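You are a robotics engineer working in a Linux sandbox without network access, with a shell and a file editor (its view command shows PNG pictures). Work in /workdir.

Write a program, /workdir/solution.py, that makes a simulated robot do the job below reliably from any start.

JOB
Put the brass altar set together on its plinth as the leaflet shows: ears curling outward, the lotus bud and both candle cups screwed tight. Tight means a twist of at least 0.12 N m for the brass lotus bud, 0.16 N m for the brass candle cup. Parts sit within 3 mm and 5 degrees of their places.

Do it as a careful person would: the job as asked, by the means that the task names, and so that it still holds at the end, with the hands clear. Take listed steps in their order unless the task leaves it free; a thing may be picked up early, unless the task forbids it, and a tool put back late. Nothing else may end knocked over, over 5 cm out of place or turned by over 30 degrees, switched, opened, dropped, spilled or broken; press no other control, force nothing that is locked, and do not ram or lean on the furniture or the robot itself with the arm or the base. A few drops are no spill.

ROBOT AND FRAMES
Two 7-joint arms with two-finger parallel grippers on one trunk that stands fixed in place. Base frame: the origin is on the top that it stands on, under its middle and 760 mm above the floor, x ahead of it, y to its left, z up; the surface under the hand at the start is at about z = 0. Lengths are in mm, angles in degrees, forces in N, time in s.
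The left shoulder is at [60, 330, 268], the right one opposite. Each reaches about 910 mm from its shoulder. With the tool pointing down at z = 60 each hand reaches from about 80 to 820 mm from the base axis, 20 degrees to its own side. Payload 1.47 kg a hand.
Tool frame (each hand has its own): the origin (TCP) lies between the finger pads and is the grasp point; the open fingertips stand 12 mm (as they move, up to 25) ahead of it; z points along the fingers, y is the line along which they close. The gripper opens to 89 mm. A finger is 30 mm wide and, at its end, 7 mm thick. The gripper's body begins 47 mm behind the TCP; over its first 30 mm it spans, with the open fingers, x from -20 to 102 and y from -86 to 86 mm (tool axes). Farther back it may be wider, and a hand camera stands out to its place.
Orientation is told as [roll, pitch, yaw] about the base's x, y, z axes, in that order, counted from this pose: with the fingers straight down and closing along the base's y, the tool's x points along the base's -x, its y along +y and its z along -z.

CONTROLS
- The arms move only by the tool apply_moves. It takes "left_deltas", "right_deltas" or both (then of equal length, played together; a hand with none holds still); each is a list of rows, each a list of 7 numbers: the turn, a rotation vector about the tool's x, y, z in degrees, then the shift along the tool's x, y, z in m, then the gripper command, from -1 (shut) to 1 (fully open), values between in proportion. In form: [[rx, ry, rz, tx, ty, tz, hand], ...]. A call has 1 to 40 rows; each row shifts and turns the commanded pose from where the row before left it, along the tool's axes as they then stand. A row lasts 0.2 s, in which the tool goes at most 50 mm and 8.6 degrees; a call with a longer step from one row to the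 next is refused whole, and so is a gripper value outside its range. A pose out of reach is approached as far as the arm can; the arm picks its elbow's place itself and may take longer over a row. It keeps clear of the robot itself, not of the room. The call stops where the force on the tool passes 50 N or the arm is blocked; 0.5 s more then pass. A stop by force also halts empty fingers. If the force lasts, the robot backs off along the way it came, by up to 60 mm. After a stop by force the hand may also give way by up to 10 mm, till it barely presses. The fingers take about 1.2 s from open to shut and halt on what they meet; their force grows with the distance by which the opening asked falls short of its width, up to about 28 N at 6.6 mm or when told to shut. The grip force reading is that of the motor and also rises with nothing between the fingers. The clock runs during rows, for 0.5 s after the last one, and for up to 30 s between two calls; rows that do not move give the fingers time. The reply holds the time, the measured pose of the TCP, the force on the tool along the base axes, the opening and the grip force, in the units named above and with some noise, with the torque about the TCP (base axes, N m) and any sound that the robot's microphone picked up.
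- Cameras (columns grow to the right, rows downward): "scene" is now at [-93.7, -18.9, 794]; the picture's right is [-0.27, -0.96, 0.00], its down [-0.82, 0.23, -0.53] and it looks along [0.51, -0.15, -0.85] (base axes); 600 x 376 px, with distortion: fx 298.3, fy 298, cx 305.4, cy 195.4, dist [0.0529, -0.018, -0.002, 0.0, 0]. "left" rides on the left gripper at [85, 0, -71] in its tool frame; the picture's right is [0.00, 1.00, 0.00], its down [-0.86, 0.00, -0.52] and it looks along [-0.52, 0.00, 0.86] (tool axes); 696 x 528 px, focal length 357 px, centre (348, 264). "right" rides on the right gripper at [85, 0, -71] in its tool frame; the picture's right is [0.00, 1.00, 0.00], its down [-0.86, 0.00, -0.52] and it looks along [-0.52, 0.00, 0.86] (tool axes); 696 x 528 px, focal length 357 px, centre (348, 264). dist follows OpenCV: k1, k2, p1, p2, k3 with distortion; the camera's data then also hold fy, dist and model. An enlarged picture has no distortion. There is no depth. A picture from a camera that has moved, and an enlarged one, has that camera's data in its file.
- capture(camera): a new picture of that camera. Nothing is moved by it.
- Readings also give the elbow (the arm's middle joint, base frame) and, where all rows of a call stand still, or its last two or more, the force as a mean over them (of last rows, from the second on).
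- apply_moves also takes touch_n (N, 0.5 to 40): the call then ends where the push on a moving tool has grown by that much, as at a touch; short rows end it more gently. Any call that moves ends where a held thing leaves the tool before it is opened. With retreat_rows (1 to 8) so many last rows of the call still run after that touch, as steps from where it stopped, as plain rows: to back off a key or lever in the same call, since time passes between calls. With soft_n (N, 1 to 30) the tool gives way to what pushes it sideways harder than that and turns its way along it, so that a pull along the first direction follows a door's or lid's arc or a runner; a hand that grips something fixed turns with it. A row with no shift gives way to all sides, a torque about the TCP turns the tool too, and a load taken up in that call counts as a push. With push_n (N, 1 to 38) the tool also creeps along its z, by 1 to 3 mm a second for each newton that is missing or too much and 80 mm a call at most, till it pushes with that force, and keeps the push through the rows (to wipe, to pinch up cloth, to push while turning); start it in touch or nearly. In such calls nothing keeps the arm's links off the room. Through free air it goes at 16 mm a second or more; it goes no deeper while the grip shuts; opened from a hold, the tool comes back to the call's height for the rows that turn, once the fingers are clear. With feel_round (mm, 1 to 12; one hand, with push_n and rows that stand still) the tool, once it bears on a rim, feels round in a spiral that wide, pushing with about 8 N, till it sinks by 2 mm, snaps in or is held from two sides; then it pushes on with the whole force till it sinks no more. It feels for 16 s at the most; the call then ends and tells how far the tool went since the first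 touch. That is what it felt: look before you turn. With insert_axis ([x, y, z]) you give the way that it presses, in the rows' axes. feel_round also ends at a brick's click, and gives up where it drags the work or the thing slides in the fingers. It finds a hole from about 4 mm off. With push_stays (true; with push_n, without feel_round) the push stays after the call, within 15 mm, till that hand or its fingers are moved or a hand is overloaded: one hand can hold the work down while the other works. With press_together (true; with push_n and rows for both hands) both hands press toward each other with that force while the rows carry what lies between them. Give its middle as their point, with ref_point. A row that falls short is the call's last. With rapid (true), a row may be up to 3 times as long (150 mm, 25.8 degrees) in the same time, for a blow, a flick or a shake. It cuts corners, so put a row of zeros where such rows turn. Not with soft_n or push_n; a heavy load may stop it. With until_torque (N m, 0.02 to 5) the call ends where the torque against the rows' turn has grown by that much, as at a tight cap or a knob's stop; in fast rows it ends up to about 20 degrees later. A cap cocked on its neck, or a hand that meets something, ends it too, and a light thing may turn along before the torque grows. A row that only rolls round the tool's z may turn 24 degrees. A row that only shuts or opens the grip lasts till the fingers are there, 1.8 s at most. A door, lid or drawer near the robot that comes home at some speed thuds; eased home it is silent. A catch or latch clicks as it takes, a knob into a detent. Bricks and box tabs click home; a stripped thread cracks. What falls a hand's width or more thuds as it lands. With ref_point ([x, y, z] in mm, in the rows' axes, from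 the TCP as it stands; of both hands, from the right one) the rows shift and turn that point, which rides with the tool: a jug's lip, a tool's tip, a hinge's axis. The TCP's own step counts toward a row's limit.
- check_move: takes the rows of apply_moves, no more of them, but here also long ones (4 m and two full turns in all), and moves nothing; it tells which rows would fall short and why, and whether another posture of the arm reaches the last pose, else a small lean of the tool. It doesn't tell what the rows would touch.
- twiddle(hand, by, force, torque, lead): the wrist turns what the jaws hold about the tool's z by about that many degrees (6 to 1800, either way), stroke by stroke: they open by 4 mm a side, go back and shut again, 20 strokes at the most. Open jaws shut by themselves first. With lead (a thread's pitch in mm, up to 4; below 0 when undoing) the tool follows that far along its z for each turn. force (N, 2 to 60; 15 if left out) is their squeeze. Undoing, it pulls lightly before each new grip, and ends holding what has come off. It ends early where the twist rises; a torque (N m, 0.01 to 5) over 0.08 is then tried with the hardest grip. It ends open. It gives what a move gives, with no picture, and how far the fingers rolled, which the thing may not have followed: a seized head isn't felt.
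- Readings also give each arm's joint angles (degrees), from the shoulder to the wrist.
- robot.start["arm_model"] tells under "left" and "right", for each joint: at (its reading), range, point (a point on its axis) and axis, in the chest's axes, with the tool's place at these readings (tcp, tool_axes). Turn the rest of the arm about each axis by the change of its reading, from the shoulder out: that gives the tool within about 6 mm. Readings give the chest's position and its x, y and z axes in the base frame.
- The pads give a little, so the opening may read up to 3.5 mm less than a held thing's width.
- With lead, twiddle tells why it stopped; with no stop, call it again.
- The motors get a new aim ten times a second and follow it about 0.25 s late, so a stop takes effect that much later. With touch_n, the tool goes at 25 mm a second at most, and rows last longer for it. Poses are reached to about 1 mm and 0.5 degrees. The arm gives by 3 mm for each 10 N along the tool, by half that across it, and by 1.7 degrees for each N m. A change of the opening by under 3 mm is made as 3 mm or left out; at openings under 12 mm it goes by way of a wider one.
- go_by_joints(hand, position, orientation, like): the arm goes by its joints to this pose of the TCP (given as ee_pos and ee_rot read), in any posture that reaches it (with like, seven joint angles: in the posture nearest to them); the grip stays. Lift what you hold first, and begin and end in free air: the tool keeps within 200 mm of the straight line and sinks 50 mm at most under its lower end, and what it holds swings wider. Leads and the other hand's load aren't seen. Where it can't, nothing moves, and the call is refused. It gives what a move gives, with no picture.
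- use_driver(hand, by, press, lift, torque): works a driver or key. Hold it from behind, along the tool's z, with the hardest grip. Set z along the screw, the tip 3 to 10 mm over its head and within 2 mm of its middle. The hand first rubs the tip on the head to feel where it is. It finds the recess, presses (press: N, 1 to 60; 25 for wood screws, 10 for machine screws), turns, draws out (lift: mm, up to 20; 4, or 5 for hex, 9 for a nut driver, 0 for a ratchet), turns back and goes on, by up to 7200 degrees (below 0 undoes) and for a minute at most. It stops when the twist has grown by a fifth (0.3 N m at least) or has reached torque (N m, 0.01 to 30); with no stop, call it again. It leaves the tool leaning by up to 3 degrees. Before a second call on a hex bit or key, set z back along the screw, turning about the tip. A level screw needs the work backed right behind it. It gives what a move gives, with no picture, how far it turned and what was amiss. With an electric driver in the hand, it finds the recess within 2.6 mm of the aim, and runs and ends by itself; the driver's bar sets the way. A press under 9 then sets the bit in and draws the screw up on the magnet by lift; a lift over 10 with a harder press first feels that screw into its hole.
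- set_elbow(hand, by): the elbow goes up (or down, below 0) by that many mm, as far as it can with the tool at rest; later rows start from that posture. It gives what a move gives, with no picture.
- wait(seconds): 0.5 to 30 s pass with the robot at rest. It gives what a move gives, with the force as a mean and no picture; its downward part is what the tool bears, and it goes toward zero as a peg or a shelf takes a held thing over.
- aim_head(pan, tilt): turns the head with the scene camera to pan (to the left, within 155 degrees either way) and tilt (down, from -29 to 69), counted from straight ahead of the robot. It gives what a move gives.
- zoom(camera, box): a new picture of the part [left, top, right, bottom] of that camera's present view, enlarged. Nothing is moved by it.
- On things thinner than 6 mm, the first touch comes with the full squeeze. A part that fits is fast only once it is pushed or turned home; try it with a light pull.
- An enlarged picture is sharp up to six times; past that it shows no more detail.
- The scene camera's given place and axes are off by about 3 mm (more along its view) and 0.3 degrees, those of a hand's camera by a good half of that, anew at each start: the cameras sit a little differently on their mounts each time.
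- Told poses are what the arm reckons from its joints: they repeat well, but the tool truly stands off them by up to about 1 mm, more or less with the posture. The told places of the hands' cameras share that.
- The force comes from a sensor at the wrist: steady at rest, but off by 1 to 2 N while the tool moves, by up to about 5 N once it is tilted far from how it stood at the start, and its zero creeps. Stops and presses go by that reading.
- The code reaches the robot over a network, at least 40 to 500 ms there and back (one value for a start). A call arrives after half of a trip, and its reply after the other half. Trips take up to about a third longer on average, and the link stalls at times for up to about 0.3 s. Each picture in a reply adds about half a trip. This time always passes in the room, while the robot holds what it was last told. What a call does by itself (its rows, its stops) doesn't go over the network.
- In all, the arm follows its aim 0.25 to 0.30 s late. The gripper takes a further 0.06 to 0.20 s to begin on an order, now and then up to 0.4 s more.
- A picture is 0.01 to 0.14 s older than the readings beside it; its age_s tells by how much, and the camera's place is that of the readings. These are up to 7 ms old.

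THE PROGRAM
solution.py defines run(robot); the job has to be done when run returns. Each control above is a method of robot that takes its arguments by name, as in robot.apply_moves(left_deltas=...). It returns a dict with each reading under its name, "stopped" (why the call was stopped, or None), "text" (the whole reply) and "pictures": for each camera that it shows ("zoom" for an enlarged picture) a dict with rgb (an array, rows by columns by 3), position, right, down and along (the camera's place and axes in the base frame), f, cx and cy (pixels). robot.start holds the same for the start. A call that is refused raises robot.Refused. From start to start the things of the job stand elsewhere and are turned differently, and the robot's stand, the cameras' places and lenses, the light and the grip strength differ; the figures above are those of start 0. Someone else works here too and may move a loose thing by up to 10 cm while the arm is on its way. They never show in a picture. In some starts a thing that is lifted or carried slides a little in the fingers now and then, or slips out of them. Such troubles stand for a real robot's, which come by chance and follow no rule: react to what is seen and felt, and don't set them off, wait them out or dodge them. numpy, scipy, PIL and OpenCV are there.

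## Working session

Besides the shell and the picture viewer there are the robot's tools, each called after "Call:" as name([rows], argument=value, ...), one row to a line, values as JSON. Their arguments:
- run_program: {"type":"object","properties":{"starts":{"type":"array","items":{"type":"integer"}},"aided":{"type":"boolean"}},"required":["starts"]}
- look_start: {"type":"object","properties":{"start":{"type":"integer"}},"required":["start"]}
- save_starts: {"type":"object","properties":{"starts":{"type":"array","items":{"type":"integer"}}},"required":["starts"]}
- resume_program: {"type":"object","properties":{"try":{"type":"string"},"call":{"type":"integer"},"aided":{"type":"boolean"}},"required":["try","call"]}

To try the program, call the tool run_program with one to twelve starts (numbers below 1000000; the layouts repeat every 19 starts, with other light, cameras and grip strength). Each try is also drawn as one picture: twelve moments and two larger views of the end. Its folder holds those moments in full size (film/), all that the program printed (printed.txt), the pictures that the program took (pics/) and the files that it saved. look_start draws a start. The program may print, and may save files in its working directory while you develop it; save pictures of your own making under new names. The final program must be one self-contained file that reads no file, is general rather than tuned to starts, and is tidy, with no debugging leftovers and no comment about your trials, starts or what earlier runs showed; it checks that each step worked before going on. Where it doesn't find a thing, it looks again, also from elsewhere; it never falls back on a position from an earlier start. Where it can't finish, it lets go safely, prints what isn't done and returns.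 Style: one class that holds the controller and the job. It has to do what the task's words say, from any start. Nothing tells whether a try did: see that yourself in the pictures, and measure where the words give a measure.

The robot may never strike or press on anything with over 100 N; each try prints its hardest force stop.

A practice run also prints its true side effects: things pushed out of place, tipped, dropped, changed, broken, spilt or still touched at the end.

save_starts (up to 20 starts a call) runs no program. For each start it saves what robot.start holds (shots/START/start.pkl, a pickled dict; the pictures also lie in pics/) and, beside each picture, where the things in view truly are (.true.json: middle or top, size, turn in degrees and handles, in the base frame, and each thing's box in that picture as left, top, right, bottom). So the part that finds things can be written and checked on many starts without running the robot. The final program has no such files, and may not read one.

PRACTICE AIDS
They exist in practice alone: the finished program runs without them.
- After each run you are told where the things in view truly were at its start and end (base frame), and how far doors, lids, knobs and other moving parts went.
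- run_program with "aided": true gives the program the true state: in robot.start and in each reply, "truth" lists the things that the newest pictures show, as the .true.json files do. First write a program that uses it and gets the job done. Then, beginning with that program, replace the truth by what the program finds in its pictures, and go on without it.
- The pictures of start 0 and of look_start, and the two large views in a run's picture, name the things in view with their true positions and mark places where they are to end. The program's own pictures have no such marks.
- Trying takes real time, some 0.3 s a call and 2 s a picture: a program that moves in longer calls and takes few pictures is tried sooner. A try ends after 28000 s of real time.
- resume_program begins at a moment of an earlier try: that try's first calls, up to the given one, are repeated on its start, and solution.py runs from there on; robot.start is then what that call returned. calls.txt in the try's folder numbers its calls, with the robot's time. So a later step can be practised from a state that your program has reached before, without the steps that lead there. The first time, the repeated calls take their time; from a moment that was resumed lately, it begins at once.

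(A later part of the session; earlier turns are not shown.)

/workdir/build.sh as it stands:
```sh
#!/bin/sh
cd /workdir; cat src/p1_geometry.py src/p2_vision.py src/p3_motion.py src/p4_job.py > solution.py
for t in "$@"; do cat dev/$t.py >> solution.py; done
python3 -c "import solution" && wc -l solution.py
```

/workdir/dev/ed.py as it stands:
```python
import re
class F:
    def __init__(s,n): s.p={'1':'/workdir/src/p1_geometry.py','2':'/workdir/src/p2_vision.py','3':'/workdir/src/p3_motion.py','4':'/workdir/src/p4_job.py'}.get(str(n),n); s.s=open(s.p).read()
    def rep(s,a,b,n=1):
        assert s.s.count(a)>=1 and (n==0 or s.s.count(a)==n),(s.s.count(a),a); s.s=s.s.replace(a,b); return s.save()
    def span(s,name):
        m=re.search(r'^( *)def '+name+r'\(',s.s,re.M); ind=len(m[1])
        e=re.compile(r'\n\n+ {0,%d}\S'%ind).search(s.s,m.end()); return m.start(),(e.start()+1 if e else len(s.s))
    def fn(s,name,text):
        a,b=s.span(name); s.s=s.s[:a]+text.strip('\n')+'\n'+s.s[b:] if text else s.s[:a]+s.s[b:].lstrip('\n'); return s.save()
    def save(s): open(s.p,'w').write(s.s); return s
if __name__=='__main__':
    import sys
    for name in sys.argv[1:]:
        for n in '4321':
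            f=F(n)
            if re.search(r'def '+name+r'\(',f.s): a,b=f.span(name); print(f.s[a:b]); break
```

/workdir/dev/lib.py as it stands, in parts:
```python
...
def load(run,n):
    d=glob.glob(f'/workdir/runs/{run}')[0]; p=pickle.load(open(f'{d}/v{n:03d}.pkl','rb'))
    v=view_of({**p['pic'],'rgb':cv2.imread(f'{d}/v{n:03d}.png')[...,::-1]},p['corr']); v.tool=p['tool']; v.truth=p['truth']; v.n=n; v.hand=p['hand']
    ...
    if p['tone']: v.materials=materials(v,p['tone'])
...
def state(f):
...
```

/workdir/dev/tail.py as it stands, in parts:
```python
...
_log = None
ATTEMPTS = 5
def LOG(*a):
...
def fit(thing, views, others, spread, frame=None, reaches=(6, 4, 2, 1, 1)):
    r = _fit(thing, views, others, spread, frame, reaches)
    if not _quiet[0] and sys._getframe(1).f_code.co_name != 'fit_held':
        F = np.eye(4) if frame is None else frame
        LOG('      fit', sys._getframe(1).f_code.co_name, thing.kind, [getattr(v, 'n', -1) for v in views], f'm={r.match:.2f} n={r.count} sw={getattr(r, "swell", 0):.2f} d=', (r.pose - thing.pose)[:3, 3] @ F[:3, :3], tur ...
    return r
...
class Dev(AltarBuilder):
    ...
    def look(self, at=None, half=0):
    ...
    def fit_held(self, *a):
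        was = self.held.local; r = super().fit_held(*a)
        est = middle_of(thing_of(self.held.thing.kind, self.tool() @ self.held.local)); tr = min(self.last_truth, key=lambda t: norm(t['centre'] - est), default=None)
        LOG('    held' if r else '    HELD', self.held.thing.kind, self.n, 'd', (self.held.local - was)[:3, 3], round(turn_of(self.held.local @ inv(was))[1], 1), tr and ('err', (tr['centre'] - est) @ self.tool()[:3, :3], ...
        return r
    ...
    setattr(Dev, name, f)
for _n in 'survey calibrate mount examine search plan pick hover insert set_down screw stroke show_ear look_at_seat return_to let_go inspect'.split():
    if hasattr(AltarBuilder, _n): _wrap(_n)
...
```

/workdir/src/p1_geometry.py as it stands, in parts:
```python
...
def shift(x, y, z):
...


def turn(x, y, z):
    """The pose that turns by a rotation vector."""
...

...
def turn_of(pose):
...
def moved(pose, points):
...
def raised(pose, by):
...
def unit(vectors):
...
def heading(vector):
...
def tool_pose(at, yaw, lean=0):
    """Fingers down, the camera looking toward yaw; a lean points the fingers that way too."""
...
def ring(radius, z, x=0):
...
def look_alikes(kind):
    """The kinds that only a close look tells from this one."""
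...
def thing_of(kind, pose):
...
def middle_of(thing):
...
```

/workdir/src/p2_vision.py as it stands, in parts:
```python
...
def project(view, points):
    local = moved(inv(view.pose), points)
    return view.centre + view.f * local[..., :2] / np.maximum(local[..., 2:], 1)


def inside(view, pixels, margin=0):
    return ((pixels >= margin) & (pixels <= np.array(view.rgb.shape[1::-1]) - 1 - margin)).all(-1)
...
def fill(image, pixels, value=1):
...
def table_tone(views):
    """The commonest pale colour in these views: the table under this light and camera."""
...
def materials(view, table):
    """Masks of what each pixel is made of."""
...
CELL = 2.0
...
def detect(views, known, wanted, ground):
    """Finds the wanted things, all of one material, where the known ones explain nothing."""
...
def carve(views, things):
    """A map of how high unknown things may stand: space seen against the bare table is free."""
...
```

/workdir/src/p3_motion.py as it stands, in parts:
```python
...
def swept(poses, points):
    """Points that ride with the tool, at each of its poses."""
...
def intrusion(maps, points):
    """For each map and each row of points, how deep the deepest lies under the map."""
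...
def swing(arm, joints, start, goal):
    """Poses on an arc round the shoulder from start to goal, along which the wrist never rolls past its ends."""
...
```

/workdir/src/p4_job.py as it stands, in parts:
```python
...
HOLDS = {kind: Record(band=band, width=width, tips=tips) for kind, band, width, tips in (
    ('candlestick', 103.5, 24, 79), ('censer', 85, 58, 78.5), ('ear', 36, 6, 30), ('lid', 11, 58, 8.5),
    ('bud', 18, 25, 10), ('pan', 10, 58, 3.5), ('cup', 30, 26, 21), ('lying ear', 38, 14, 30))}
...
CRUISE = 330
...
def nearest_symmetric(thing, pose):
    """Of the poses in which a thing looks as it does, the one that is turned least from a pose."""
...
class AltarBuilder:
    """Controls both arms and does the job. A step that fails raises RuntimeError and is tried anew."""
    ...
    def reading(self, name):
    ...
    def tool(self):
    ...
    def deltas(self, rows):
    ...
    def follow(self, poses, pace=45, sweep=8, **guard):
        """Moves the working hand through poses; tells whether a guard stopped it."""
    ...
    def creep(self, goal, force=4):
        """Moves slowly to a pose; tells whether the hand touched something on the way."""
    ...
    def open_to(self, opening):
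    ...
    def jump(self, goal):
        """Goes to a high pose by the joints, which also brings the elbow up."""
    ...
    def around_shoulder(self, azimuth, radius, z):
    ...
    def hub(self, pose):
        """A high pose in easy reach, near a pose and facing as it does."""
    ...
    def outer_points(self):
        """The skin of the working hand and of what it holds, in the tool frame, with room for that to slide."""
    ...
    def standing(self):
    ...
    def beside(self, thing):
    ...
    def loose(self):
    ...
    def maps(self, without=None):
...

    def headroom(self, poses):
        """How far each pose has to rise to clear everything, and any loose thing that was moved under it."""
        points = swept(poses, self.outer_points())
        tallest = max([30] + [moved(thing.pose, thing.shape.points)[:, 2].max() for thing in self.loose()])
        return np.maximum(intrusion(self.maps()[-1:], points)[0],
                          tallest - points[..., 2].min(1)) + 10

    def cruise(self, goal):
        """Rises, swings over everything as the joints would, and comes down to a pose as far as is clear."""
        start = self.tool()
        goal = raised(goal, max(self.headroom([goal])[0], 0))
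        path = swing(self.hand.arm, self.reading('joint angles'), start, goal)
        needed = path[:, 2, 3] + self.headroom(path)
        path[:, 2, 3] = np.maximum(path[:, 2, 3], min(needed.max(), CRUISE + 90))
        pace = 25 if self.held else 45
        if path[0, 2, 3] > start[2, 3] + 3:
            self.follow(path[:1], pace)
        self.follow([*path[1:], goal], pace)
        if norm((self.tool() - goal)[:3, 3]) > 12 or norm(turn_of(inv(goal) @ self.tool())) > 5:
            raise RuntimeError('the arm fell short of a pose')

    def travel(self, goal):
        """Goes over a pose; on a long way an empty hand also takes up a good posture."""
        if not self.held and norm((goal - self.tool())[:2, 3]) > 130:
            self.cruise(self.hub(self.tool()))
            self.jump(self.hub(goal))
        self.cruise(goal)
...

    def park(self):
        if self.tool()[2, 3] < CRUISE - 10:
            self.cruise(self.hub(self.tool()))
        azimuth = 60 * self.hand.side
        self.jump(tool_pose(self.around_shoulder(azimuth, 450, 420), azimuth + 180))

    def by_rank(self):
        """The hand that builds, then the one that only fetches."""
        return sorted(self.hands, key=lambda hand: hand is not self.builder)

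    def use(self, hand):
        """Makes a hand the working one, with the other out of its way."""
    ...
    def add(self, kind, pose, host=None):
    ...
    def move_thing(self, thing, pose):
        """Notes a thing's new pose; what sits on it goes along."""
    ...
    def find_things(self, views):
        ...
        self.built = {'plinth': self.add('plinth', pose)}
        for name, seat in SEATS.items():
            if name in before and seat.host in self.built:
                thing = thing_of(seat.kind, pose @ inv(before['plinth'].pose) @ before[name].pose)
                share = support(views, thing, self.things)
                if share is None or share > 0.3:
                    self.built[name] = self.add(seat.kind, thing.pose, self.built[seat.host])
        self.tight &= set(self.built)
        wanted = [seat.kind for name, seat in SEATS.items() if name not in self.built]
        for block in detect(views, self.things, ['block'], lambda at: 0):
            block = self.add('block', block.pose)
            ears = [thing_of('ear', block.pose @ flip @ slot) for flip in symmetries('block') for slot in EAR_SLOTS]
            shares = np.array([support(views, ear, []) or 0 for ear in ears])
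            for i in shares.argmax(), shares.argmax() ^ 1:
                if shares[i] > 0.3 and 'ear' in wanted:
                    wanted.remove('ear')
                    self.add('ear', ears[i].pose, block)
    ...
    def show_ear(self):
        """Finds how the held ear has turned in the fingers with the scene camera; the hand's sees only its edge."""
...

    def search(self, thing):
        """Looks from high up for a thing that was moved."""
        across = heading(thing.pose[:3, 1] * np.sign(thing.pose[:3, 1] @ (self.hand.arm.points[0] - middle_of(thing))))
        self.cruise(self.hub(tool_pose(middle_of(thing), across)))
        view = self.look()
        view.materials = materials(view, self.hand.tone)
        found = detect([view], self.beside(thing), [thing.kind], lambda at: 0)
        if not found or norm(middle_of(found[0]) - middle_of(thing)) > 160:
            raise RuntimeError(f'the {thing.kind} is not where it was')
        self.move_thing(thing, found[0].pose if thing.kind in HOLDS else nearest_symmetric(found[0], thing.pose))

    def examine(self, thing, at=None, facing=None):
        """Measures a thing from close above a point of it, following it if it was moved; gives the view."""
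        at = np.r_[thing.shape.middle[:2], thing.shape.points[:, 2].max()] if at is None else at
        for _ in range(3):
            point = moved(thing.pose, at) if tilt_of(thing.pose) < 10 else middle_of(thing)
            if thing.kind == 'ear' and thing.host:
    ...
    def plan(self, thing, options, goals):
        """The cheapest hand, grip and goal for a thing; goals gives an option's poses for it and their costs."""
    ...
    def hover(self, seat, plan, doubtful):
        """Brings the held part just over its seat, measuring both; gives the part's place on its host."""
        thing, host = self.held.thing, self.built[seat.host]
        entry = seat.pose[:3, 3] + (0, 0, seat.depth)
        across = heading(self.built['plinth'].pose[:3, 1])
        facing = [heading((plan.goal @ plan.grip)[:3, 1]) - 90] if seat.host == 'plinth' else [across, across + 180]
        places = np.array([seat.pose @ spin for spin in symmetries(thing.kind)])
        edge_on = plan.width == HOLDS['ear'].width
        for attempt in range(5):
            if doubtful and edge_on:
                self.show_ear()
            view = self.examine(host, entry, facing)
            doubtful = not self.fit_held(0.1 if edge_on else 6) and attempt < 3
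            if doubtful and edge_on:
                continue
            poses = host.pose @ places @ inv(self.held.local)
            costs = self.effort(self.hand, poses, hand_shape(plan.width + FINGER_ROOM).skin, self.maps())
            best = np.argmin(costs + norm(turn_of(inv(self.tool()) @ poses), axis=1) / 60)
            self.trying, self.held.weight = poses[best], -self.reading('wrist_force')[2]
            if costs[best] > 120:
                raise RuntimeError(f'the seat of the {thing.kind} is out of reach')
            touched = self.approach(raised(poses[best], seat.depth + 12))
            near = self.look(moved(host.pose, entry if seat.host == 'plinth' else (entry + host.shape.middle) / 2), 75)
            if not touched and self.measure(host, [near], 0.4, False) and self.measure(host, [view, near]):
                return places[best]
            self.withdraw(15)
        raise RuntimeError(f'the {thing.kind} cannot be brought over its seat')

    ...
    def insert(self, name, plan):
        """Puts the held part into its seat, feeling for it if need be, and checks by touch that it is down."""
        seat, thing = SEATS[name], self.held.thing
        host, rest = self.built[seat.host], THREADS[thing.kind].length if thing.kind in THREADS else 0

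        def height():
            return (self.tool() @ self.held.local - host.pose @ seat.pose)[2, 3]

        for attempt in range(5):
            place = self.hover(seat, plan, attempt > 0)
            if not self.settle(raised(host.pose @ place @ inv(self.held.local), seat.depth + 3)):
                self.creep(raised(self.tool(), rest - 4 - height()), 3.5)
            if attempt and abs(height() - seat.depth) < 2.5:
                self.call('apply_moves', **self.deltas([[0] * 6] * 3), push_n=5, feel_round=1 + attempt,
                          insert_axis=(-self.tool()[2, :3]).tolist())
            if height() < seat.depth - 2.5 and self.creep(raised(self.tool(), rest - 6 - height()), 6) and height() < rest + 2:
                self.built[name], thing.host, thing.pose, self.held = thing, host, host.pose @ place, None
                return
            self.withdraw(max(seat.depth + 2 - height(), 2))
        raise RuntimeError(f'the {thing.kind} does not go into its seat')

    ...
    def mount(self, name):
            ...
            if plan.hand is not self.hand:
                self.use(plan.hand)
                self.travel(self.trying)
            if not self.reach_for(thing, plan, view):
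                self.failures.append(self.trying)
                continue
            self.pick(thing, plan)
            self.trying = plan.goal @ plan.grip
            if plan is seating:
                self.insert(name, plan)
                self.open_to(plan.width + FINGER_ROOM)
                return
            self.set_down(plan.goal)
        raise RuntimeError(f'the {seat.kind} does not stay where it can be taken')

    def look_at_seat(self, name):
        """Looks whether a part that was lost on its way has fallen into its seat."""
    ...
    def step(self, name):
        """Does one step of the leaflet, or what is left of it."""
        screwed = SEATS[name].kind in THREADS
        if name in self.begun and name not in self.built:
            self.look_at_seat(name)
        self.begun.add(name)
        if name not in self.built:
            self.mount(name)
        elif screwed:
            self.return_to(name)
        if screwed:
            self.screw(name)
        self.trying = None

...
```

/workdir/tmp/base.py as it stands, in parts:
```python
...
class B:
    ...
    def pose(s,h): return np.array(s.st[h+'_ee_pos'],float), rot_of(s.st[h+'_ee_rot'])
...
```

```bash
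cd /workdir/dev && cat > e.py <<'E'
from ed import F
f=F(4)
f.fn('show_ear','')
f.fn('fit_held','''
    def fit_held(self, trust=0.25):
        """Looks how the held part lies in the fingers; a part that slides also swings toward its heavy side."""
        thing = thing_of(self.held.thing.kind, self.tool() @ self.held.local)
        view = self.look(middle_of(thing), thing.shape.radius + 16)
        (thing,), view.held, pads = view.held, [], view.tool @ shift(0, 0, 15)
        lever = (middle_of(thing) - pads[:3, 3]) @ np.cross(pads[:3, 1], (0, 0, 1))
        spread = 0.15 if thing.kind == 'ear' else 1, 0.5, 0.1, 0.05, 1.5 if thing.kind == 'candlestick' else 0.1, 0.2
        results = [fit(thing, [view], self.standing(), spread, pads, (3, 2, 1, 1))]
        for drop in range(-3, 33, 5):
            slid = thing_of(thing.kind, raised(pads @ turn(0, 0.03 * drop * lever, 0) @ inv(pads) @ thing.pose, -drop))
            spread = 0.05 + abs(pads[2, 0]), 0.5, 2, 0.1, 0.3, 0.2
            results.append(fit(slid, [view], self.standing(), spread, pads, (5, 3, 2, 1, 1)))
        best = max(results, key=lambda result: result.match + result.ends + trust * (result is results[0]))
        if best.match > 0.55 and best.count >= 25:
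            self.held.local = inv(view.tool) @ best.pose
''')
f.rep("""        edge_on = plan.width == HOLDS['ear'].width
        for attempt in range(5):
            if doubtful and edge_on:
                self.show_ear()
            view = self.examine(host, entry, facing)
            doubtful = not self.fit_held(0.1 if edge_on else 6) and attempt < 3
            if doubtful and edge_on:
                continue
""","""        for attempt in range(4):
            view = self.examine(host, entry, facing)
            self.fit_held(0.03 if doubtful or attempt else 0.25)
""")
f.rep("""            if attempt and abs(height() - seat.depth) < 2.5:
""","""            if attempt and entered < height() < seat.depth + 3:
""")
f.rep("""            if height() < seat.depth - 2.5 and self.creep(raised(self.tool(), rest - 6 - height()), 6) and height() < rest + 2:
""","""            if height() < entered and self.creep(raised(self.tool(), rest - 6 - height()), 6) and height() < down:
""")
f.rep("""
        def height():
""","""        entered, down = rest + 0.6 * (seat.depth - rest), rest + max(2, (seat.depth - rest) / 3)

        def height():
""")
f.fn('headroom','''
    def headroom(self, poses):
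        """How far each pose has to rise to clear everything, and any loose thing that was moved under it.

        A tall thing is passed closely rather than overflown, as a part should not fall from high up.
        """
        points = swept(poses, self.outer_points())
        tallest = max([30] + [moved(thing.pose, thing.shape.points)[:, 2].max() for thing in self.loose()])
        _, close, _, wide = np.maximum(intrusion(self.maps(), points), tallest - points[..., 2].min(1))
        return np.where(wide > close + (170 if self.held else np.inf), close, wide) + 10
''')
f.fn('cruise','''
    def cruise(self, goal):
        """Rises, swings over everything as the joints would, and comes down to a pose as far as is clear."""
        goal = raised(goal, max(self.headroom([goal])[0], 0))
        pace = 25 if self.held else 45
        for _ in range(3):
            path = swing(self.hand.arm, self.reading('joint angles'), self.tool(), goal)
            needed = path[:, 2, 3] + self.headroom(path)
            path[:, 2, 3] = np.maximum(path[:, 2, 3], min(needed.max(), CRUISE + 90))
            if path[0, 2, 3] > self.tool()[2, 3] + 3:
                self.follow(path[:1], pace)
            if path[0, 2, 3] < self.tool()[2, 3] + 12:
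                self.follow([*path[1:], goal], pace)
            if norm((self.tool() - goal)[:3, 3]) < 12 and norm(turn_of(inv(goal) @ self.tool())) < 5:
                return
            open_space = self.around_shoulder(0, 420, self.tool()[2, 3] + 60)
            self.creep(shift(*50 * unit(open_space - self.tool()[:3, 3])) @ self.tool())
        raise RuntimeError('the arm fell short of a pose')
''')
f.fn('park','''
    def park(self):
        """Swings the working arm aside and stretches it, feeling its way, so that its elbow is out of the way too."""
        if self.tool()[2, 3] < CRUISE - 10:
            self.cruise(self.hub(self.tool()))
        azimuth = 60 * self.hand.side
        near, far = (tool_pose(self.around_shoulder(azimuth, radius, 420), azimuth + 180) for radius in (430, 560))
        self.jump(near)
        if self.creep(far, 6):
            self.follow([near])
''')
f.fn('search','''
    def search(self, thing):
        """Looks from high up for a thing that was moved."""
        across = heading(thing.pose[:3, 1] * np.sign(thing.pose[:3, 1] @ (self.hand.arm.points[0] - middle_of(thing))))
        self.cruise(self.hub(tool_pose(middle_of(thing), across)))
        view = self.look()
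        view.materials = materials(view, self.hand.tone)
        around = np.zeros(view.blind.shape, np.uint8)
        fill(around, project(view, middle_of(thing) + ring(thing.shape.radius + 130, 0)))
        view.blind |= around == 0
        found = detect([view], self.beside(thing), [thing.kind], lambda at: 0)
        if not found:
            raise RuntimeError(f'the {thing.kind} is not where it was')
        thing.kind, thing.shape, thing.sure = found[0].kind, found[0].shape, len(look_alikes(thing.kind)) == 1
        self.move_thing(thing, found[0].pose if thing.kind in HOLDS else nearest_symmetric(found[0], thing.pose))
''')
f.rep("""                return view
            base = thing
""","""                return view
            self.failures.append(self.trying)
            base = thing
""")
f.rep("""        self.begun.add(name)
        if name not""","""        if name not""")
f.rep("""            if plan is seating:
""","""            if plan is seating:
                self.begun.add(name)
""")
f.rep("""            self.look_at_seat(name)
""","""            self.begun.remove(name)
            self.look_at_seat(name)
""")
t=F('/workdir/dev/tail.py')
t.rep("'    held' if r else '    HELD'","'    held' if norm((self.held.local - was)[:3, 3]) < 2 else '    HELD'")
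t.rep("ATTEMPTS = 5","ATTEMPTS = 6")
E
python3 e.py; cat > exp.py <<'E'

def run(robot):
    import re
    b=AltarBuilder(robot); L,R=b.hands
    for b.hand in L,R: b.follow([raised(b.tool(), max(400 - b.tool()[2, 3], 0))])
    b.hand=R; b.park(); b.hand=L; b.park(); print(b.state['left_elbow'],b.state['left_ee_pos'])
    b.hand=R; b.open_to(40); b.jump(tool_pose((330,-100,400),220))
    for name,c,ds in (('other',(60,330),(-30,-55,-80)),('mast',(0,0),(20,-20,-55)),('own',(60,-330),(60,0,-60))):
        for zz in (40,130,230,330):
            out=[]
            for d in ds:
                for rel in (0,90,-90,180):
                    at=moved(shift(*c,zz)@turn(0,0,d),(300,0,0)); end=moved(shift(*c,zz)@turn(0,0,d),(60,0,0))
                    yaw=d+180+rel   # rel 0: camera away from the post
                    path=swing(R.arm,b.reading('joint angles'),b.tool(),tool_pose(at,yaw))[::-6][::-1]
                    n=len(b.rows(list(path),400,100))
                    rows=b.rows(list(path)+[tool_pose(at+(end-at)*k/24,yaw) for k in range(1,25)],400,100)
                    m=re.search(r'row (\d+): (.*?);',robot.check_move(**b.deltas(rows))['text'])
                    out.append(f"{300-10*(int(m[1])-n)}{'b' if 'body' in m[2] else 'a' if 'other' in m[2] else 'j' if 'joint' in m[2] else 's'}" if m else '-')
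                out.append('|')
            print(name,zz,*out)
E
cd ..; ./build.sh exp
```

```text
1574 solution.py
```

Call:
run_program(starts=[27], aided=true)

```text
start 27: the program ran to its end; ended at 35 s after 152 calls; force stops 0; side effects: none; picture: runs/021_start27/film.png
truly, at the start (base frame, mm): rosewood plinth middle [385.0, -112.0, 16.0], turned -51.0 degrees; brass censer middle [295.0, -211.0, 47.0], turned -53.0 degrees; brass ear middle [173.0, 84.0, 44.0], turned -72.0 degrees; brass ear middle [193.0, 22.0, 44.0], turned -72.0 degrees; censer lid middle [200.0, -316.0, 23.0], turned 38.0 degrees; brass candlestick middle [423.0, -335.0, 62.0], turned -12.0 degrees; brass drip pan middle [513.0, -301.0, 8.0], turned -51.0 degrees; brass candlestick middle [324.0, -379.0, 62.0], turned 9.0 degrees; brass drip pan middle [520.0, -398.0, 8.0], turned -46.0 degrees; brass candle cup middle [265.0, -301.0, 13.0], turned -147.0 degrees; brass candle cup middle [400.0, -441.0, 13.0], turned 3.0 degrees; altar set leaflet middle [532.0, 13.0, 133.0], turned -52.0 degrees; blue plug middle [545.0, -546.0, 7.0], turned -51.0 degrees; yellow plug middle [570.0, -577.0, 7.0], turned -51.0 degrees; green plug middle [595.0, -608.0, 7.0], turned -51.0 degrees; slotted block middle [182.0, 57.0, 11.0], turned -72.0 degrees
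truly, at the end (base frame, mm): rosewood plinth middle [385.0, -112.0, 16.0], turned -51.0 degrees; brass censer middle [295.0, -211.0, 47.0], turned -53.0 degrees; brass ear middle [173.0, 84.0, 44.0], turned -72.0 degrees; brass ear middle [193.0, 22.0, 44.0], turned -72.0 degrees; censer lid middle [200.0, -316.0, 23.0], turned 38.0 degrees; brass candlestick middle [423.0, -335.0, 62.0], turned -12.0 degrees; brass drip pan middle [513.0, -301.0, 8.0], turned -51.0 degrees; brass candlestick middle [324.0, -379.0, 62.0], turned 9.0 degrees; brass drip pan middle [520.0, -398.0, 8.0], turned -46.0 degrees; brass lotus bud middle [201.0, -445.0, 13.0], turned 40.0 degrees; brass candle cup middle [265.0, -301.0, 13.0], turned -147.0 degrees; brass candle cup middle [400.0, -441.0, 13.0], turned 3.0 degrees; altar set leaflet middle [532.0, 13.0, 133.0], turned -52.0 degrees; slotted block middle [182.0, 57.0, 11.0], turned -72.0 degrees
[146.1, 473.1, 514.0] [339.7, 814.8, 419.5]
other 40 170a 170a 170a 170a | 150a 150a 150a 170b | 110a 130b 300b 160b |
other 130 180a 190a 180a 210a | 170a 170a 160a 200a | 130a 130a 130a 160a |
other 230 190a 200a 200a 240a | 160a 180a 180a 210a | 110a 150a 150a 170a |
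other 330 150a 180a 180a 210a | 130a 150a 150a 170a | 80a 100a 90a 110a |
mast 40 60b 100b 100b 110b | 60b 100b 100b 110b | 300j 300j 300b 300j |
mast 130 - 60b 60b 90b | - 60b 60b 90b | - 70b 300b 100b |
mast 230 - - - 70b | - - - 70b | - - 300b - |
mast 330 - - - - | - - - - | - - - - |
own 40 160j 160j 170j 200b | 160j 160j 160j 200b | 160j 160j 160j 200b |
own 130 120b 130b 140b 160b | 120b 130b 130b 170b | 120b 130b 130b 160b |
own 230 100b 130b 130b 150b | 100b 140b 130b 150b | 110b 140b 140b 150b |
own 330 60b 80b 80b 60b | 70b 80b 80b 60b | 70b 80b 80b 70b |
```

```bash
cd /workdir/dev && cat > e.py <<'E'
from ed import F
f=F(4)
f.rep("""[(hand.arm.points[0, :2], 60, 330), (other.arm.points[0, :2], 75, 700),
""","""[(other.arm.points[0, :2], 112, 700), (hand.arm.points[0, :2], 60, 330),
""")
f.rep("for at, radius, _ in builder.posts:","for at, radius, _ in builder.posts[1:] + helper.posts[1:]:")
f.rep("int((radius + 40) / CELL)","int((radius + 45) / CELL)")
E
python3 e.py; cat > faults.py <<'E'

ATTEMPTS = 12
_cruise, _pick = Dev.cruise, Dev.pick
def pick(self, thing, plan):
    if not hasattr(self, 'rng'): self.rng = np.random.default_rng(int(abs(self.robot.start['pictures']['scene']['f']) * 1000) + SEED); self.drops = 0
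    _pick(self, thing, plan)
    self.held.fault = self.drops < 4 and self.rng.random() < CHANCE.get(thing.kind, 0.15)
def cruise(self, goal):
    if self.held and getattr(self.held, 'fault', 0):
        self.drops += 1
        goal = raised(goal, max(self.headroom([goal])[0], 0))
        path = swing(self.hand.arm, self.reading('joint angles'), self.tool(), goal)
        path[:, 2, 3] = np.maximum(path[:, 2, 3], min((path[:, 2, 3] + self.headroom(path)).max(), CRUISE + 90))
        way = list(np.linspace(self.tool(), path[0], 12))[1:] + list(path[1:]); far = np.cumsum([norm((a - b)[:3, 3]) for a, b in zip([self.tool()] + way, way)])
        k = min(np.searchsorted(far, self.rng.uniform(30, 170)), len(way) - 1)
        self.follow([raised(self.tool(), (way[min(k, 10)] - self.tool())[2, 3])] + way[11:k + 1], 25)
        LOG('    SLID INJECT', self.held.thing.kind, self.tool()[:3, 3])
        self.open_to(self.held.width + 14); self.open_to(0)
        self.held.fault = 0
    _cruise(self, goal)
Dev.pick, Dev.cruise = pick, cruise
SEED = 0; CHANCE = dict(candlestick=.3, censer=.4, ear=.35, lid=.5, pan=.35, bud=.15, cup=.15)
E
cd ..; ./build.sh tail faults; cd dev; cat > t.py <<'E'
from lib import *
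import resource
for run,pk,ns in (('019_start25','survey_380',range(99,114)),('019_start35','survey_0',range(1,12))):
    b=state(f'{run}/'+pk[:-1]+'*.pkl'); V=[load(run,n) for n in ns]
    for h in b.hands:
        own=[v for v in V if v.hand==h.name]
        for v in own: v.tone=h.tone=h.tone or table_tone(own[:6]); v.materials=materials(v,h.tone); v.hand=h
    t=time.time(); b.find_things(V); b.heights=carve(V,b.things); print(time.time()-t,[(t.kind,middle_of(t).round().tolist()) for t in b.things],resource.getrusage(0).ru_maxrss/1000)
E
python3 t.py
```

```text
1677 solution.py
5.159701347351074 [('plinth', [349.0, -499.0, 16.0]), ('candlestick', [428.0, -589.0, 86.0]), ('candlestick', [269.0, -410.0, 86.0]), ('censer', [349.0, -499.0, 72.0]), ('ear', [304.0, -449.0, 113.0]), ('ear', [394.0, -550.0, 113.0]), ('lid', [349.0, -500.0, 133.0]), ('block', [544.0, -658.0, 11.0]), ('pan', [280.0, -228.0, 8.0]), ('pan', [134.0, -238.0, 8.0]), ('cup', [174.0, -132.0, 13.0]), ('cup', [422.0, -278.0, 13.0]), ('bud', [580.0, -74.0, 12.0])] 456.412
12.705074310302734 [('plinth', [346.0, -177.0, 16.0]), ('block', [164.0, 22.0, 11.0]), ('ear', [147.0, 44.0, 45.0]), ('ear', [186.0, -7.0, 45.0]), ('censer', [262.0, -270.0, 46.0]), ('candlestick', [346.0, -354.0, 61.0]), ('candlestick', [302.0, -460.0, 61.0]), ('pan', [200.0, -408.0, 8.0]), ('pan', [540.0, -462.0, 8.0]), ('pan', [458.0, -380.0, 8.0]), ('cup', [394.0, -424.0, 13.0]), ('cup', [448.0, -510.0, 13.0]), ('bud', [156.0, -218.0, 12.0])] 456.412
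```

Call:
run_program(starts=[22,23,35,36,44,20,32,34,37,19], aided=true)

```text
start 22: the program ran to its end; ended at 1373 s after 586 calls; force stops 0; side effects: none; picture: runs/022_start22/film.png
truly, at the start (base frame, mm): rosewood plinth middle [305.0, -165.0, 16.0], turned -48.0 degrees; brass censer middle [193.0, -211.0, 47.0], turned -50.0 degrees; brass ear middle [117.0, 48.0, 44.0], turned -61.0 degrees; brass ear middle [149.0, -9.0, 44.0], turned -61.0 degrees; censer lid middle [88.0, -95.0, 23.0], turned 115.0 degrees; brass candlestick middle [200.0, -371.0, 62.0], turned 158.0 degrees; brass drip pan middle [430.0, -385.0, 8.0], turned -53.0 degrees; brass candlestick middle [114.0, -428.0, 62.0], turned -178.0 degrees; brass drip pan middle [469.0, -486.0, 8.0], turned 31.0 degrees; brass lotus bud middle [253.0, -431.0, 13.0], turned 36.0 degrees; brass candle cup middle [317.0, -318.0, 13.0], turned -154.0 degrees; brass candle cup middle [417.0, -566.0, 13.0], turned -55.0 degrees; altar set leaflet middle [439.0, -15.0, 133.0], turned -43.0 degrees; slotted block middle [131.0, 23.0, 11.0], turned -61.0 degrees; blue plug middle [491.0, -588.0, 7.0], turned -48.0 degrees; yellow plug middle [518.0, -618.0, 7.0], turned -48.0 degrees
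truly, at the end (base frame, mm): rosewood plinth middle [305.0, -165.0, 16.0], turned -48.0 degrees; brass censer middle [193.0, -211.0, 47.0], turned -50.0 degrees; brass ear middle [117.0, 48.0, 44.0], turned -61.0 degrees; brass ear middle [149.0, -9.0, 44.0], turned -61.0 degrees; censer lid middle [88.0, -95.0, 23.0], turned 115.0 degrees; brass candlestick middle [104.0, -397.0, 19.0], turned 111.0 degrees; brass drip pan middle [430.0, -385.0, 8.0], turned -53.0 degrees; brass candlestick middle [386.0, -254.0, 87.0], turned 119.0 degrees; brass drip pan middle [469.0, -486.0, 8.0], turned 31.0 degrees; brass lotus bud middle [306.0, -450.0, 12.0], turned 59.0 degrees; brass candle cup middle [317.0, -318.0, 13.0], turned -154.0 degrees; brass candle cup middle [417.0, -566.0, 13.0], turned -55.0 degrees
Trouble: the candlestick slipped out of the fingers.
Trouble: the candlestick slipped out of the fingers.
Trouble: the candlestick cannot be gripped where it lies.
Trouble: the candlestick slipped out of the fingers.
Trouble: the candlestick slipped out of the fingers.
Trouble: the candlestick cannot be gripped where it lies.
Trouble: the candlestick cannot be gripped where it lies.
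Trouble: the candlestick cannot be gripped where it lies.
Trouble: the candlestick cannot be gripped where it lies.
Trouble: the candlestick cannot be gripped where it lies.
Trouble: the candlestick cannot be gripped where it lies.
Trouble: the candlestick cannot be gripped where it lies.
Not done: second candlestick, censer, first ear, second ear, lid, bud, first pan, second pan, first cup, second cup.
real 1313 sim 1373.1 looks 188

start 23: the program ran to its end; ended at 1546 s after 815 calls; force stops 0; side effects: none; picture: runs/022_start23/film.png
truly, at the start (base frame, mm): rosewood plinth middle [371.0, -68.0, 16.0], turned -50.0 degrees; brass censer middle [269.0, -131.0, 47.0], turned -43.0 degrees; brass ear middle [199.0, 183.0, 44.0], turned -50.0 degrees; brass ear middle [240.0, 133.0, 44.0], turned -50.0 degrees; censer lid middle [198.0, -268.0, 23.0], turned -145.0 degrees; brass candlestick middle [174.0, 66.0, 62.0], turned 39.0 degrees; brass drip pan middle [358.0, -294.0, 8.0], turned 156.0 degrees; brass candlestick middle [238.0, -359.0, 62.0], turned 169.0 degrees; brass drip pan middle [420.0, -380.0, 8.0], turned -144.0 degrees; brass lotus bud middle [467.0, -306.0, 13.0], turned -38.0 degrees; brass candle cup middle [573.0, -405.0, 13.0], turned -61.0 degrees; altar set leaflet middle [510.0, 134.0, 133.0], turned -69.0 degrees; blue plug middle [539.0, -499.0, 7.0], turned -50.0 degrees; yellow plug middle [564.0, -530.0, 7.0], turned -50.0 degrees; green plug middle [590.0, -561.0, 7.0], turned -50.0 degrees; left party speaker middle [762.0, -427.0, 87.0], turned -50.0 degrees
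truly, at the end (base frame, mm): rosewood plinth middle [372.0, -68.0, 16.0], turned -50.0 degrees; brass censer middle [372.0, -68.0, 72.0], turned -51.0 degrees; brass ear middle [415.0, -121.0, 113.0], turned -52.0 degrees; brass ear middle [330.0, -15.0, 113.0], turned 129.0 degrees; censer lid middle [373.0, -67.0, 134.0], turned -132.0 degrees; brass candlestick middle [295.0, 25.0, 87.0], turned 106.0 degrees; brass drip pan middle [294.0, 26.0, 137.0], turned -4.0 degrees; brass candlestick middle [448.0, -160.0, 87.0], turned -145.0 degrees; brass drip pan middle [447.0, -159.0, 137.0], turned 52.0 degrees; brass lotus bud middle [373.0, -67.0, 165.0], turned -127.0 degrees; brass candle cup middle [448.0, -160.0, 155.0], turned -129.0 degrees; brass candle cup middle [295.0, 25.0, 155.0], turned 49.0 degrees
Trouble: the ear slipped out of the fingers.
Trouble: the ear cannot be made out.
Trouble: the lid slipped out of the fingers.
Trouble: the cup slipped out of the fingers.
The altar set is put together.
real 1760 sim 1545.6 looks 152

start 35: the program ran to its end; ended at 984 s after 475 calls; force stops 0; side effects: none; picture: runs/022_start35/film.png
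truly, at the start (base frame, mm): rosewood plinth middle [345.0, -177.0, 16.0], turned -43.0 degrees; brass censer middle [261.0, -269.0, 47.0], turned -43.0 degrees; brass ear middle [147.0, 44.0, 44.0], turned -54.0 degrees; brass ear middle [185.0, -8.0, 44.0], turned -54.0 degrees; brass candlestick middle [345.0, -354.0, 62.0], turned -46.0 degrees; brass drip pan middle [456.0, -381.0, 8.0], turned -45.0 degrees; brass candlestick middle [300.0, -461.0, 62.0], turned 71.0 degrees; brass drip pan middle [538.0, -463.0, 8.0], turned -69.0 degrees; brass lotus bud middle [155.0, -219.0, 13.0], turned 155.0 degrees; brass candle cup middle [394.0, -424.0, 13.0], turned -35.0 degrees; brass candle cup middle [447.0, -510.0, 13.0], turned -8.0 degrees; altar set leaflet middle [461.0, 49.0, 133.0], turned -33.0 degrees; blue plug middle [579.0, -564.0, 7.0], turned -41.0 degrees; yellow plug middle [609.0, -591.0, 7.0], turned -41.0 degrees; slotted block middle [164.0, 21.0, 11.0], turned -54.0 degrees; green plug middle [639.0, -617.0, 7.0], turned -41.0 degrees
truly, at the end (base frame, mm): rosewood plinth middle [345.0, -177.0, 16.0], turned -43.0 degrees; brass censer middle [261.0, -269.0, 47.0], turned -43.0 degrees; brass ear middle [147.0, 44.0, 44.0], turned -54.0 degrees; brass ear middle [185.0, -8.0, 44.0], turned -54.0 degrees; censer lid middle [195.0, -413.0, 23.0], turned -152.0 degrees; brass candlestick middle [237.0, -361.0, 19.0], turned -104.0 degrees; brass drip pan middle [456.0, -381.0, 8.0], turned -45.0 degrees; brass candlestick middle [433.0, -259.0, 87.0], turned 72.0 degrees; brass drip pan middle [538.0, -463.0, 8.0], turned -69.0 degrees; brass lotus bud middle [155.0, -219.0, 13.0], turned 155.0 degrees; brass candle cup middle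 [391.0, -422.0, 13.0], turned -35.0 degrees; brass candle cup middle [447.0, -510.0, 13.0], turned -8.0 degrees
Trouble: the candlestick slipped out of the fingers.
Trouble: the candlestick cannot be gripped where it lies.
Trouble: the candlestick cannot be gripped where it lies.
Trouble: the candlestick cannot be gripped where it lies.
Trouble: the candlestick cannot be gripped where it lies.
Trouble: the candlestick cannot be gripped where it lies.
Trouble: the candlestick cannot be gripped where it lies.
Trouble: the candlestick cannot be gripped where it lies.
Trouble: the candlestick cannot be gripped where it lies.
Trouble: the candlestick cannot be gripped where it lies.
Trouble: the candlestick cannot be gripped where it lies.
Trouble: the candlestick cannot be gripped where it lies.
Not done: second candlestick, censer, first ear, second ear, lid, bud, first pan, second pan, first cup, second cup.
real 997 sim 984.3 looks 169

start 36: the simulator could not run this start; take another

start 44: the program ran to its end; ended at 1850 s after 843 calls; force stops 0; side effects: none; picture: runs/022_start44/film.png
truly, at the start (base frame, mm): rosewood plinth middle [347.0, -500.0, 16.0], turned 132.0 degrees; brass censer middle [442.0, -409.0, 47.0], turned 132.0 degrees; brass ear middle [568.0, -667.0, 44.0], turned 160.0 degrees; brass ear middle [507.0, -644.0, 44.0], turned 160.0 degrees; censer lid middle [513.0, -347.0, 23.0], turned 131.0 degrees; brass candlestick middle [344.0, -319.0, 62.0], turned 128.0 degrees; brass drip pan middle [279.0, -228.0, 8.0], turned -3.0 degrees; brass candlestick middle [415.0, -145.0, 62.0], turned 133.0 degrees; brass drip pan middle [131.0, -237.0, 8.0], turned 131.0 degrees; brass lotus bud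 middle [494.0, -192.0, 13.0], turned -8.0 degrees; brass candle cup middle [417.0, -280.0, 13.0], turned -128.0 degrees; brass candle cup middle [174.0, -133.0, 13.0], turned -114.0 degrees; altar set leaflet middle [162.0, -662.0, 133.0], turned 141.0 degrees; slotted block middle [541.0, -657.0, 11.0], turned 160.0 degrees; blue plug middle [152.0, -66.0, 7.0], turned 131.0 degrees
truly, at the end (base frame, mm): rosewood plinth middle [348.0, -500.0, 16.0], turned 131.0 degrees; brass censer middle [349.0, -500.0, 72.0], turned 131.0 degrees; brass ear middle [394.0, -551.0, 113.0], turned -48.0 degrees; brass ear middle [305.0, -450.0, 113.0], turned 131.0 degrees; censer lid middle [349.0, -500.0, 134.0], turned 15.0 degrees; brass candlestick middle [429.0, -590.0, 87.0], turned -171.0 degrees; brass drip pan middle [271.0, -410.0, 137.0], turned 54.0 degrees; brass candlestick middle [270.0, -410.0, 87.0], turned -154.0 degrees; brass drip pan middle [429.0, -589.0, 137.0], turned -168.0 degrees; brass lotus bud middle [349.0, -500.0, 165.0], turned -139.0 degrees; brass candle cup middle [270.0, -410.0, 155.0], turned -113.0 degrees; brass candle cup middle [429.0, -590.0, 155.0], turned 54.0 degrees; altar set leaflet middle [162.0, -662.0, 133.0], turned 141.0 degrees
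Trouble: the lid slipped out of the fingers.
Trouble: the lid slipped out of the fingers.
Trouble: the lid slipped out of the fingers.
Trouble: the lid slipped out of the fingers.
The altar set is put together.
real 2121 sim 1849.9 looks 152

start 20: the simulator could not run this start; take another

start 32: the program ran to its end; ended at 1555 s after 747 calls; force stops 0; side effects: al bud on the floor; picture: runs/022_start32/film.png
truly, at the start (base frame, mm): rosewood plinth middle [333.0, -173.0, 16.0], turned -40.0 degrees; brass censer middle [251.0, -278.0, 47.0], turned -41.0 degrees; brass ear middle [121.0, 27.0, 44.0], turned -44.0 degrees; brass ear middle [168.0, -18.0, 44.0], turned -44.0 degrees; censer lid middle [250.0, -439.0, 23.0], turned -138.0 degrees; brass candlestick middle [74.0, -119.0, 62.0], turned -56.0 degrees; brass drip pan middle [473.0, -347.0, 8.0], turned -36.0 degrees; brass candlestick middle [332.0, -521.0, 62.0], turned 155.0 degrees; brass drip pan middle [486.0, -473.0, 8.0], turned -114.0 degrees; brass lotus bud middle [193.0, -490.0, 13.0], turned -28.0 degrees; brass candle cup middle [333.0, -386.0, 13.0], turned 76.0 degrees; brass candle cup middle [588.0, -456.0, 13.0], turned 7.0 degrees; altar set leaflet middle [410.0, 24.0, 133.0], turned -38.0 degrees; slotted block middle [141.0, 7.0, 11.0], turned -44.0 degrees
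truly, at the end (base frame, mm): rosewood plinth middle [333.0, -173.0, 16.0], turned -40.0 degrees; brass censer middle [333.0, -174.0, 72.0], turned -40.0 degrees; brass ear middle [281.0, -131.0, 113.0], turned 140.0 degrees; brass ear middle [385.0, -218.0, 113.0], turned -40.0 degrees; censer lid middle [334.0, -174.0, 134.0], turned -13.0 degrees; brass candlestick middle [425.0, -251.0, 87.0], turned -51.0 degrees; brass drip pan middle [473.0, -347.0, 8.0], turned -36.0 degrees; brass candlestick middle [241.0, -96.0, 87.0], turned 160.0 degrees; brass drip pan middle [486.0, -473.0, 8.0], turned -114.0 degrees; brass candle cup middle [333.0, -386.0, 13.0], turned 76.0 degrees; brass candle cup middle [588.0, -456.0, 13.0], turned 7.0 degrees
Trouble: the ear slipped out of the fingers.
Trouble: the bud slipped out of the fingers.
Trouble: no bud is in sight.
Trouble: no bud is in sight.
Trouble: no bud is in sight.
Trouble: no bud is in sight.
Trouble: no bud is in sight.
Trouble: no bud is in sight.
Trouble: no bud is in sight.
Trouble: no bud is in sight.
Trouble: no bud is in sight.
Trouble: no bud is in sight.
Not done: bud, first pan, second pan, first cup, second cup.
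real 1468 sim 1554.8 looks 221

start 34: the program ran to its end; ended at 1148 s after 565 calls; force stops 0; side effects: none; picture: runs/022_start34/film.png
truly, at the start (base frame, mm): rosewood plinth middle [328.0, -140.0, 16.0], turned -43.0 degrees; brass censer middle [167.0, -166.0, 47.0], turned 139.0 degrees; brass ear middle [116.0, 68.0, 44.0], turned -29.0 degrees; brass ear middle [173.0, 37.0, 44.0], turned -29.0 degrees; brass candlestick middle [344.0, -315.0, 62.0], turned 13.0 degrees; brass drip pan middle [447.0, -370.0, 8.0], turned 122.0 degrees; brass candlestick middle [289.0, -385.0, 62.0], turned 140.0 degrees; brass drip pan middle [550.0, -395.0, 8.0], turned -63.0 degrees; brass lotus bud middle [332.0, -480.0, 13.0], turned 164.0 degrees; brass candle cup middle [233.0, -322.0, 13.0], turned 146.0 degrees; brass candle cup middle [600.0, -485.0, 13.0], turned -79.0 degrees; altar set leaflet middle [469.0, 39.0, 133.0], turned -35.0 degrees; blue plug middle [548.0, -547.0, 7.0], turned -43.0 degrees; yellow plug middle [577.0, -574.0, 7.0], turned -43.0 degrees; green plug middle [606.0, -602.0, 7.0], turned -43.0 degrees; slotted block middle [141.0, 54.0, 11.0], turned -29.0 degrees
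truly, at the end (base frame, mm): rosewood plinth middle [328.0, -140.0, 16.0], turned -43.0 degrees; brass censer middle [236.0, -195.0, 40.0], turned 111.0 degrees; brass ear middle [116.0, 68.0, 44.0], turned -29.0 degrees; brass ear middle [173.0, 37.0, 44.0], turned -29.0 degrees; censer lid middle [194.0, -487.0, 23.0], turned -44.0 degrees; brass candlestick middle [241.0, -58.0, 87.0], turned 28.0 degrees; brass drip pan middle [447.0, -370.0, 8.0], turned 122.0 degrees; brass candlestick middle [415.0, -222.0, 87.0], turned 141.0 degrees; brass drip pan middle [550.0, -395.0, 8.0], turned -63.0 degrees; brass lotus bud middle [332.0, -480.0, 13.0], turned 164.0 degrees; brass candle cup middle [230.0, -320.0, 13.0], turned 146.0 degrees; brass candle cup middle [600.0, -485.0, 13.0], turned -79.0 degrees
Trouble: the candlestick slipped out of the fingers.
Trouble: the candlestick cannot be gripped where it lies.
Trouble: the candlestick cannot be gripped where it lies.
Trouble: the candlestick cannot be gripped where it lies.
Trouble: the candlestick cannot be gripped where it lies.
Trouble: the candlestick cannot be gripped where it lies.
Trouble: the candlestick cannot be gripped where it lies.
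Trouble: the candlestick cannot be gripped where it lies.
Trouble: the candlestick cannot be gripped where it lies.
Trouble: the candlestick cannot be gripped where it lies.
Trouble: the candlestick slipped out of the fingers.
Trouble: the censer slipped out of the fingers.
Not done: censer, first ear, second ear, lid, bud, first pan, second pan, first cup, second cup.
real 1164 sim 1147.7 looks 183

start 37: the program ran to its end; ended at 1517 s after 827 calls; force stops 0; side effects: none; picture: runs/022_start37/film.png
truly, at the start (base frame, mm): rosewood plinth middle [352.0, -479.0, 16.0], turned 136.0 degrees; brass censer middle [427.0, -376.0, 47.0], turned 141.0 degrees; brass ear middle [642.0, -636.0, 44.0], turned 151.0 degrees; brass ear middle [585.0, -604.0, 44.0], turned 151.0 degrees; censer lid middle [288.0, -223.0, 23.0], turned -18.0 degrees; brass candlestick middle [544.0, -468.0, 62.0], turned -169.0 degrees; brass drip pan middle [209.0, -313.0, 8.0], turned 137.0 degrees; brass candlestick middle [550.0, -162.0, 62.0], turned -92.0 degrees; brass drip pan middle [183.0, -204.0, 8.0], turned -49.0 degrees; brass lotus bud middle [485.0, -261.0, 13.0], turned 149.0 degrees; brass candle cup middle [407.0, -134.0, 13.0], turned -68.0 degrees; brass candle cup middle [245.0, -126.0, 13.0], turned -128.0 degrees; altar set leaflet middle [232.0, -644.0, 133.0], turned 140.0 degrees; blue plug middle [136.0, -70.0, 7.0], turned 136.0 degrees; slotted block middle [617.0, -622.0, 11.0], turned 151.0 degrees; yellow plug middle [107.0, -43.0, 7.0], turned 136.0 degrees
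truly, at the end (base frame, mm): rosewood plinth middle [353.0, -479.0, 16.0], turned 136.0 degrees; brass censer middle [353.0, -480.0, 72.0], turned 135.0 degrees; brass ear middle [401.0, -527.0, 113.0], turned -45.0 degrees; brass ear middle [306.0, -432.0, 113.0], turned 135.0 degrees; censer lid middle [353.0, -480.0, 134.0], turned -173.0 degrees; brass candlestick middle [439.0, -563.0, 87.0], turned -87.0 degrees; brass drip pan middle [439.0, -563.0, 137.0], turned -151.0 degrees; brass candlestick middle [267.0, -396.0, 87.0], turned 0.0 degrees; brass drip pan middle [267.0, -396.0, 137.0], turned 79.0 degrees; brass lotus bud middle [353.0, -480.0, 165.0], turned -102.0 degrees; brass candle cup middle [439.0, -563.0, 155.0], turned -99.0 degrees; brass candle cup middle [267.0, -396.0, 155.0], turned -135.0 degrees; altar set leaflet middle [240.0, -638.0, 133.0], turned 138.0 degrees
Trouble: the lid slipped out of the fingers.
Trouble: the pan slipped out of the fingers.
Trouble: the pan slipped out of the fingers.
Trouble: the cup slipped out of the fingers.
The altar set is put together.
real 1815 sim 1516.6 looks 151

start 19: the program ran to its end; ended at 1566 s after 805 calls; force stops 0; side effects: al stick0 was dropped, not set down; al pan0 was dropped, not set down; al lid was dropped, not set down; picture: runs/022_start19/film.png
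truly, at the start (base frame, mm): rosewood plinth middle [400.0, -109.0, 16.0], turned -43.0 degrees; brass censer middle [223.0, -115.0, 47.0], turned 137.0 degrees; brass ear middle [202.0, 104.0, 44.0], turned -60.0 degrees; brass ear middle [235.0, 48.0, 44.0], turned -60.0 degrees; censer lid middle [511.0, -354.0, 23.0], turned 173.0 degrees; brass drip pan middle [323.0, -274.0, 8.0], turned 128.0 degrees; brass candlestick middle [395.0, -435.0, 62.0], turned 143.0 degrees; brass drip pan middle [621.0, -409.0, 8.0], turned -21.0 degrees; brass lotus bud middle [411.0, -250.0, 13.0], turned 116.0 degrees; brass candle cup middle [302.0, -445.0, 13.0], turned -12.0 degrees; brass candle cup middle [535.0, -472.0, 13.0], turned 45.0 degrees; altar set leaflet middle [552.0, 87.0, 133.0], turned -42.0 degrees; blue plug middle [624.0, -513.0, 7.0], turned -43.0 degrees; slotted block middle [217.0, 79.0, 11.0], turned -60.0 degrees; yellow plug middle [653.0, -540.0, 7.0], turned -43.0 degrees; green plug middle [683.0, -568.0, 7.0], turned -43.0 degrees
truly, at the end (base frame, mm): rosewood plinth middle [401.0, -108.0, 16.0], turned -43.0 degrees; brass censer middle [402.0, -108.0, 72.0], turned 137.0 degrees; brass ear middle [451.0, -155.0, 113.0], turned -44.0 degrees; brass ear middle [353.0, -61.0, 113.0], turned 137.0 degrees; censer lid middle [401.0, -108.0, 134.0], turned 173.0 degrees; brass candlestick middle [489.0, -189.0, 87.0], turned 165.0 degrees; brass drip pan middle [489.0, -188.0, 137.0], turned -111.0 degrees; brass candlestick middle [313.0, -26.0, 87.0], turned -134.0 degrees; brass drip pan middle [313.0, -25.0, 137.0], turned 123.0 degrees; brass lotus bud middle [401.0, -108.0, 165.0], turned 166.0 degrees; brass candle cup middle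 [313.0, -26.0, 155.0], turned -178.0 degrees; brass candle cup middle [489.0, -189.0, 155.0], turned 150.0 degrees
Trouble: the candlestick slipped out of the fingers.
Trouble: the lid slipped out of the fingers.
Trouble: the lid slipped out of the fingers.
Trouble: the pan slipped out of the fingers.
The altar set is put together.
real 1835 sim 1565.6 looks 145
```

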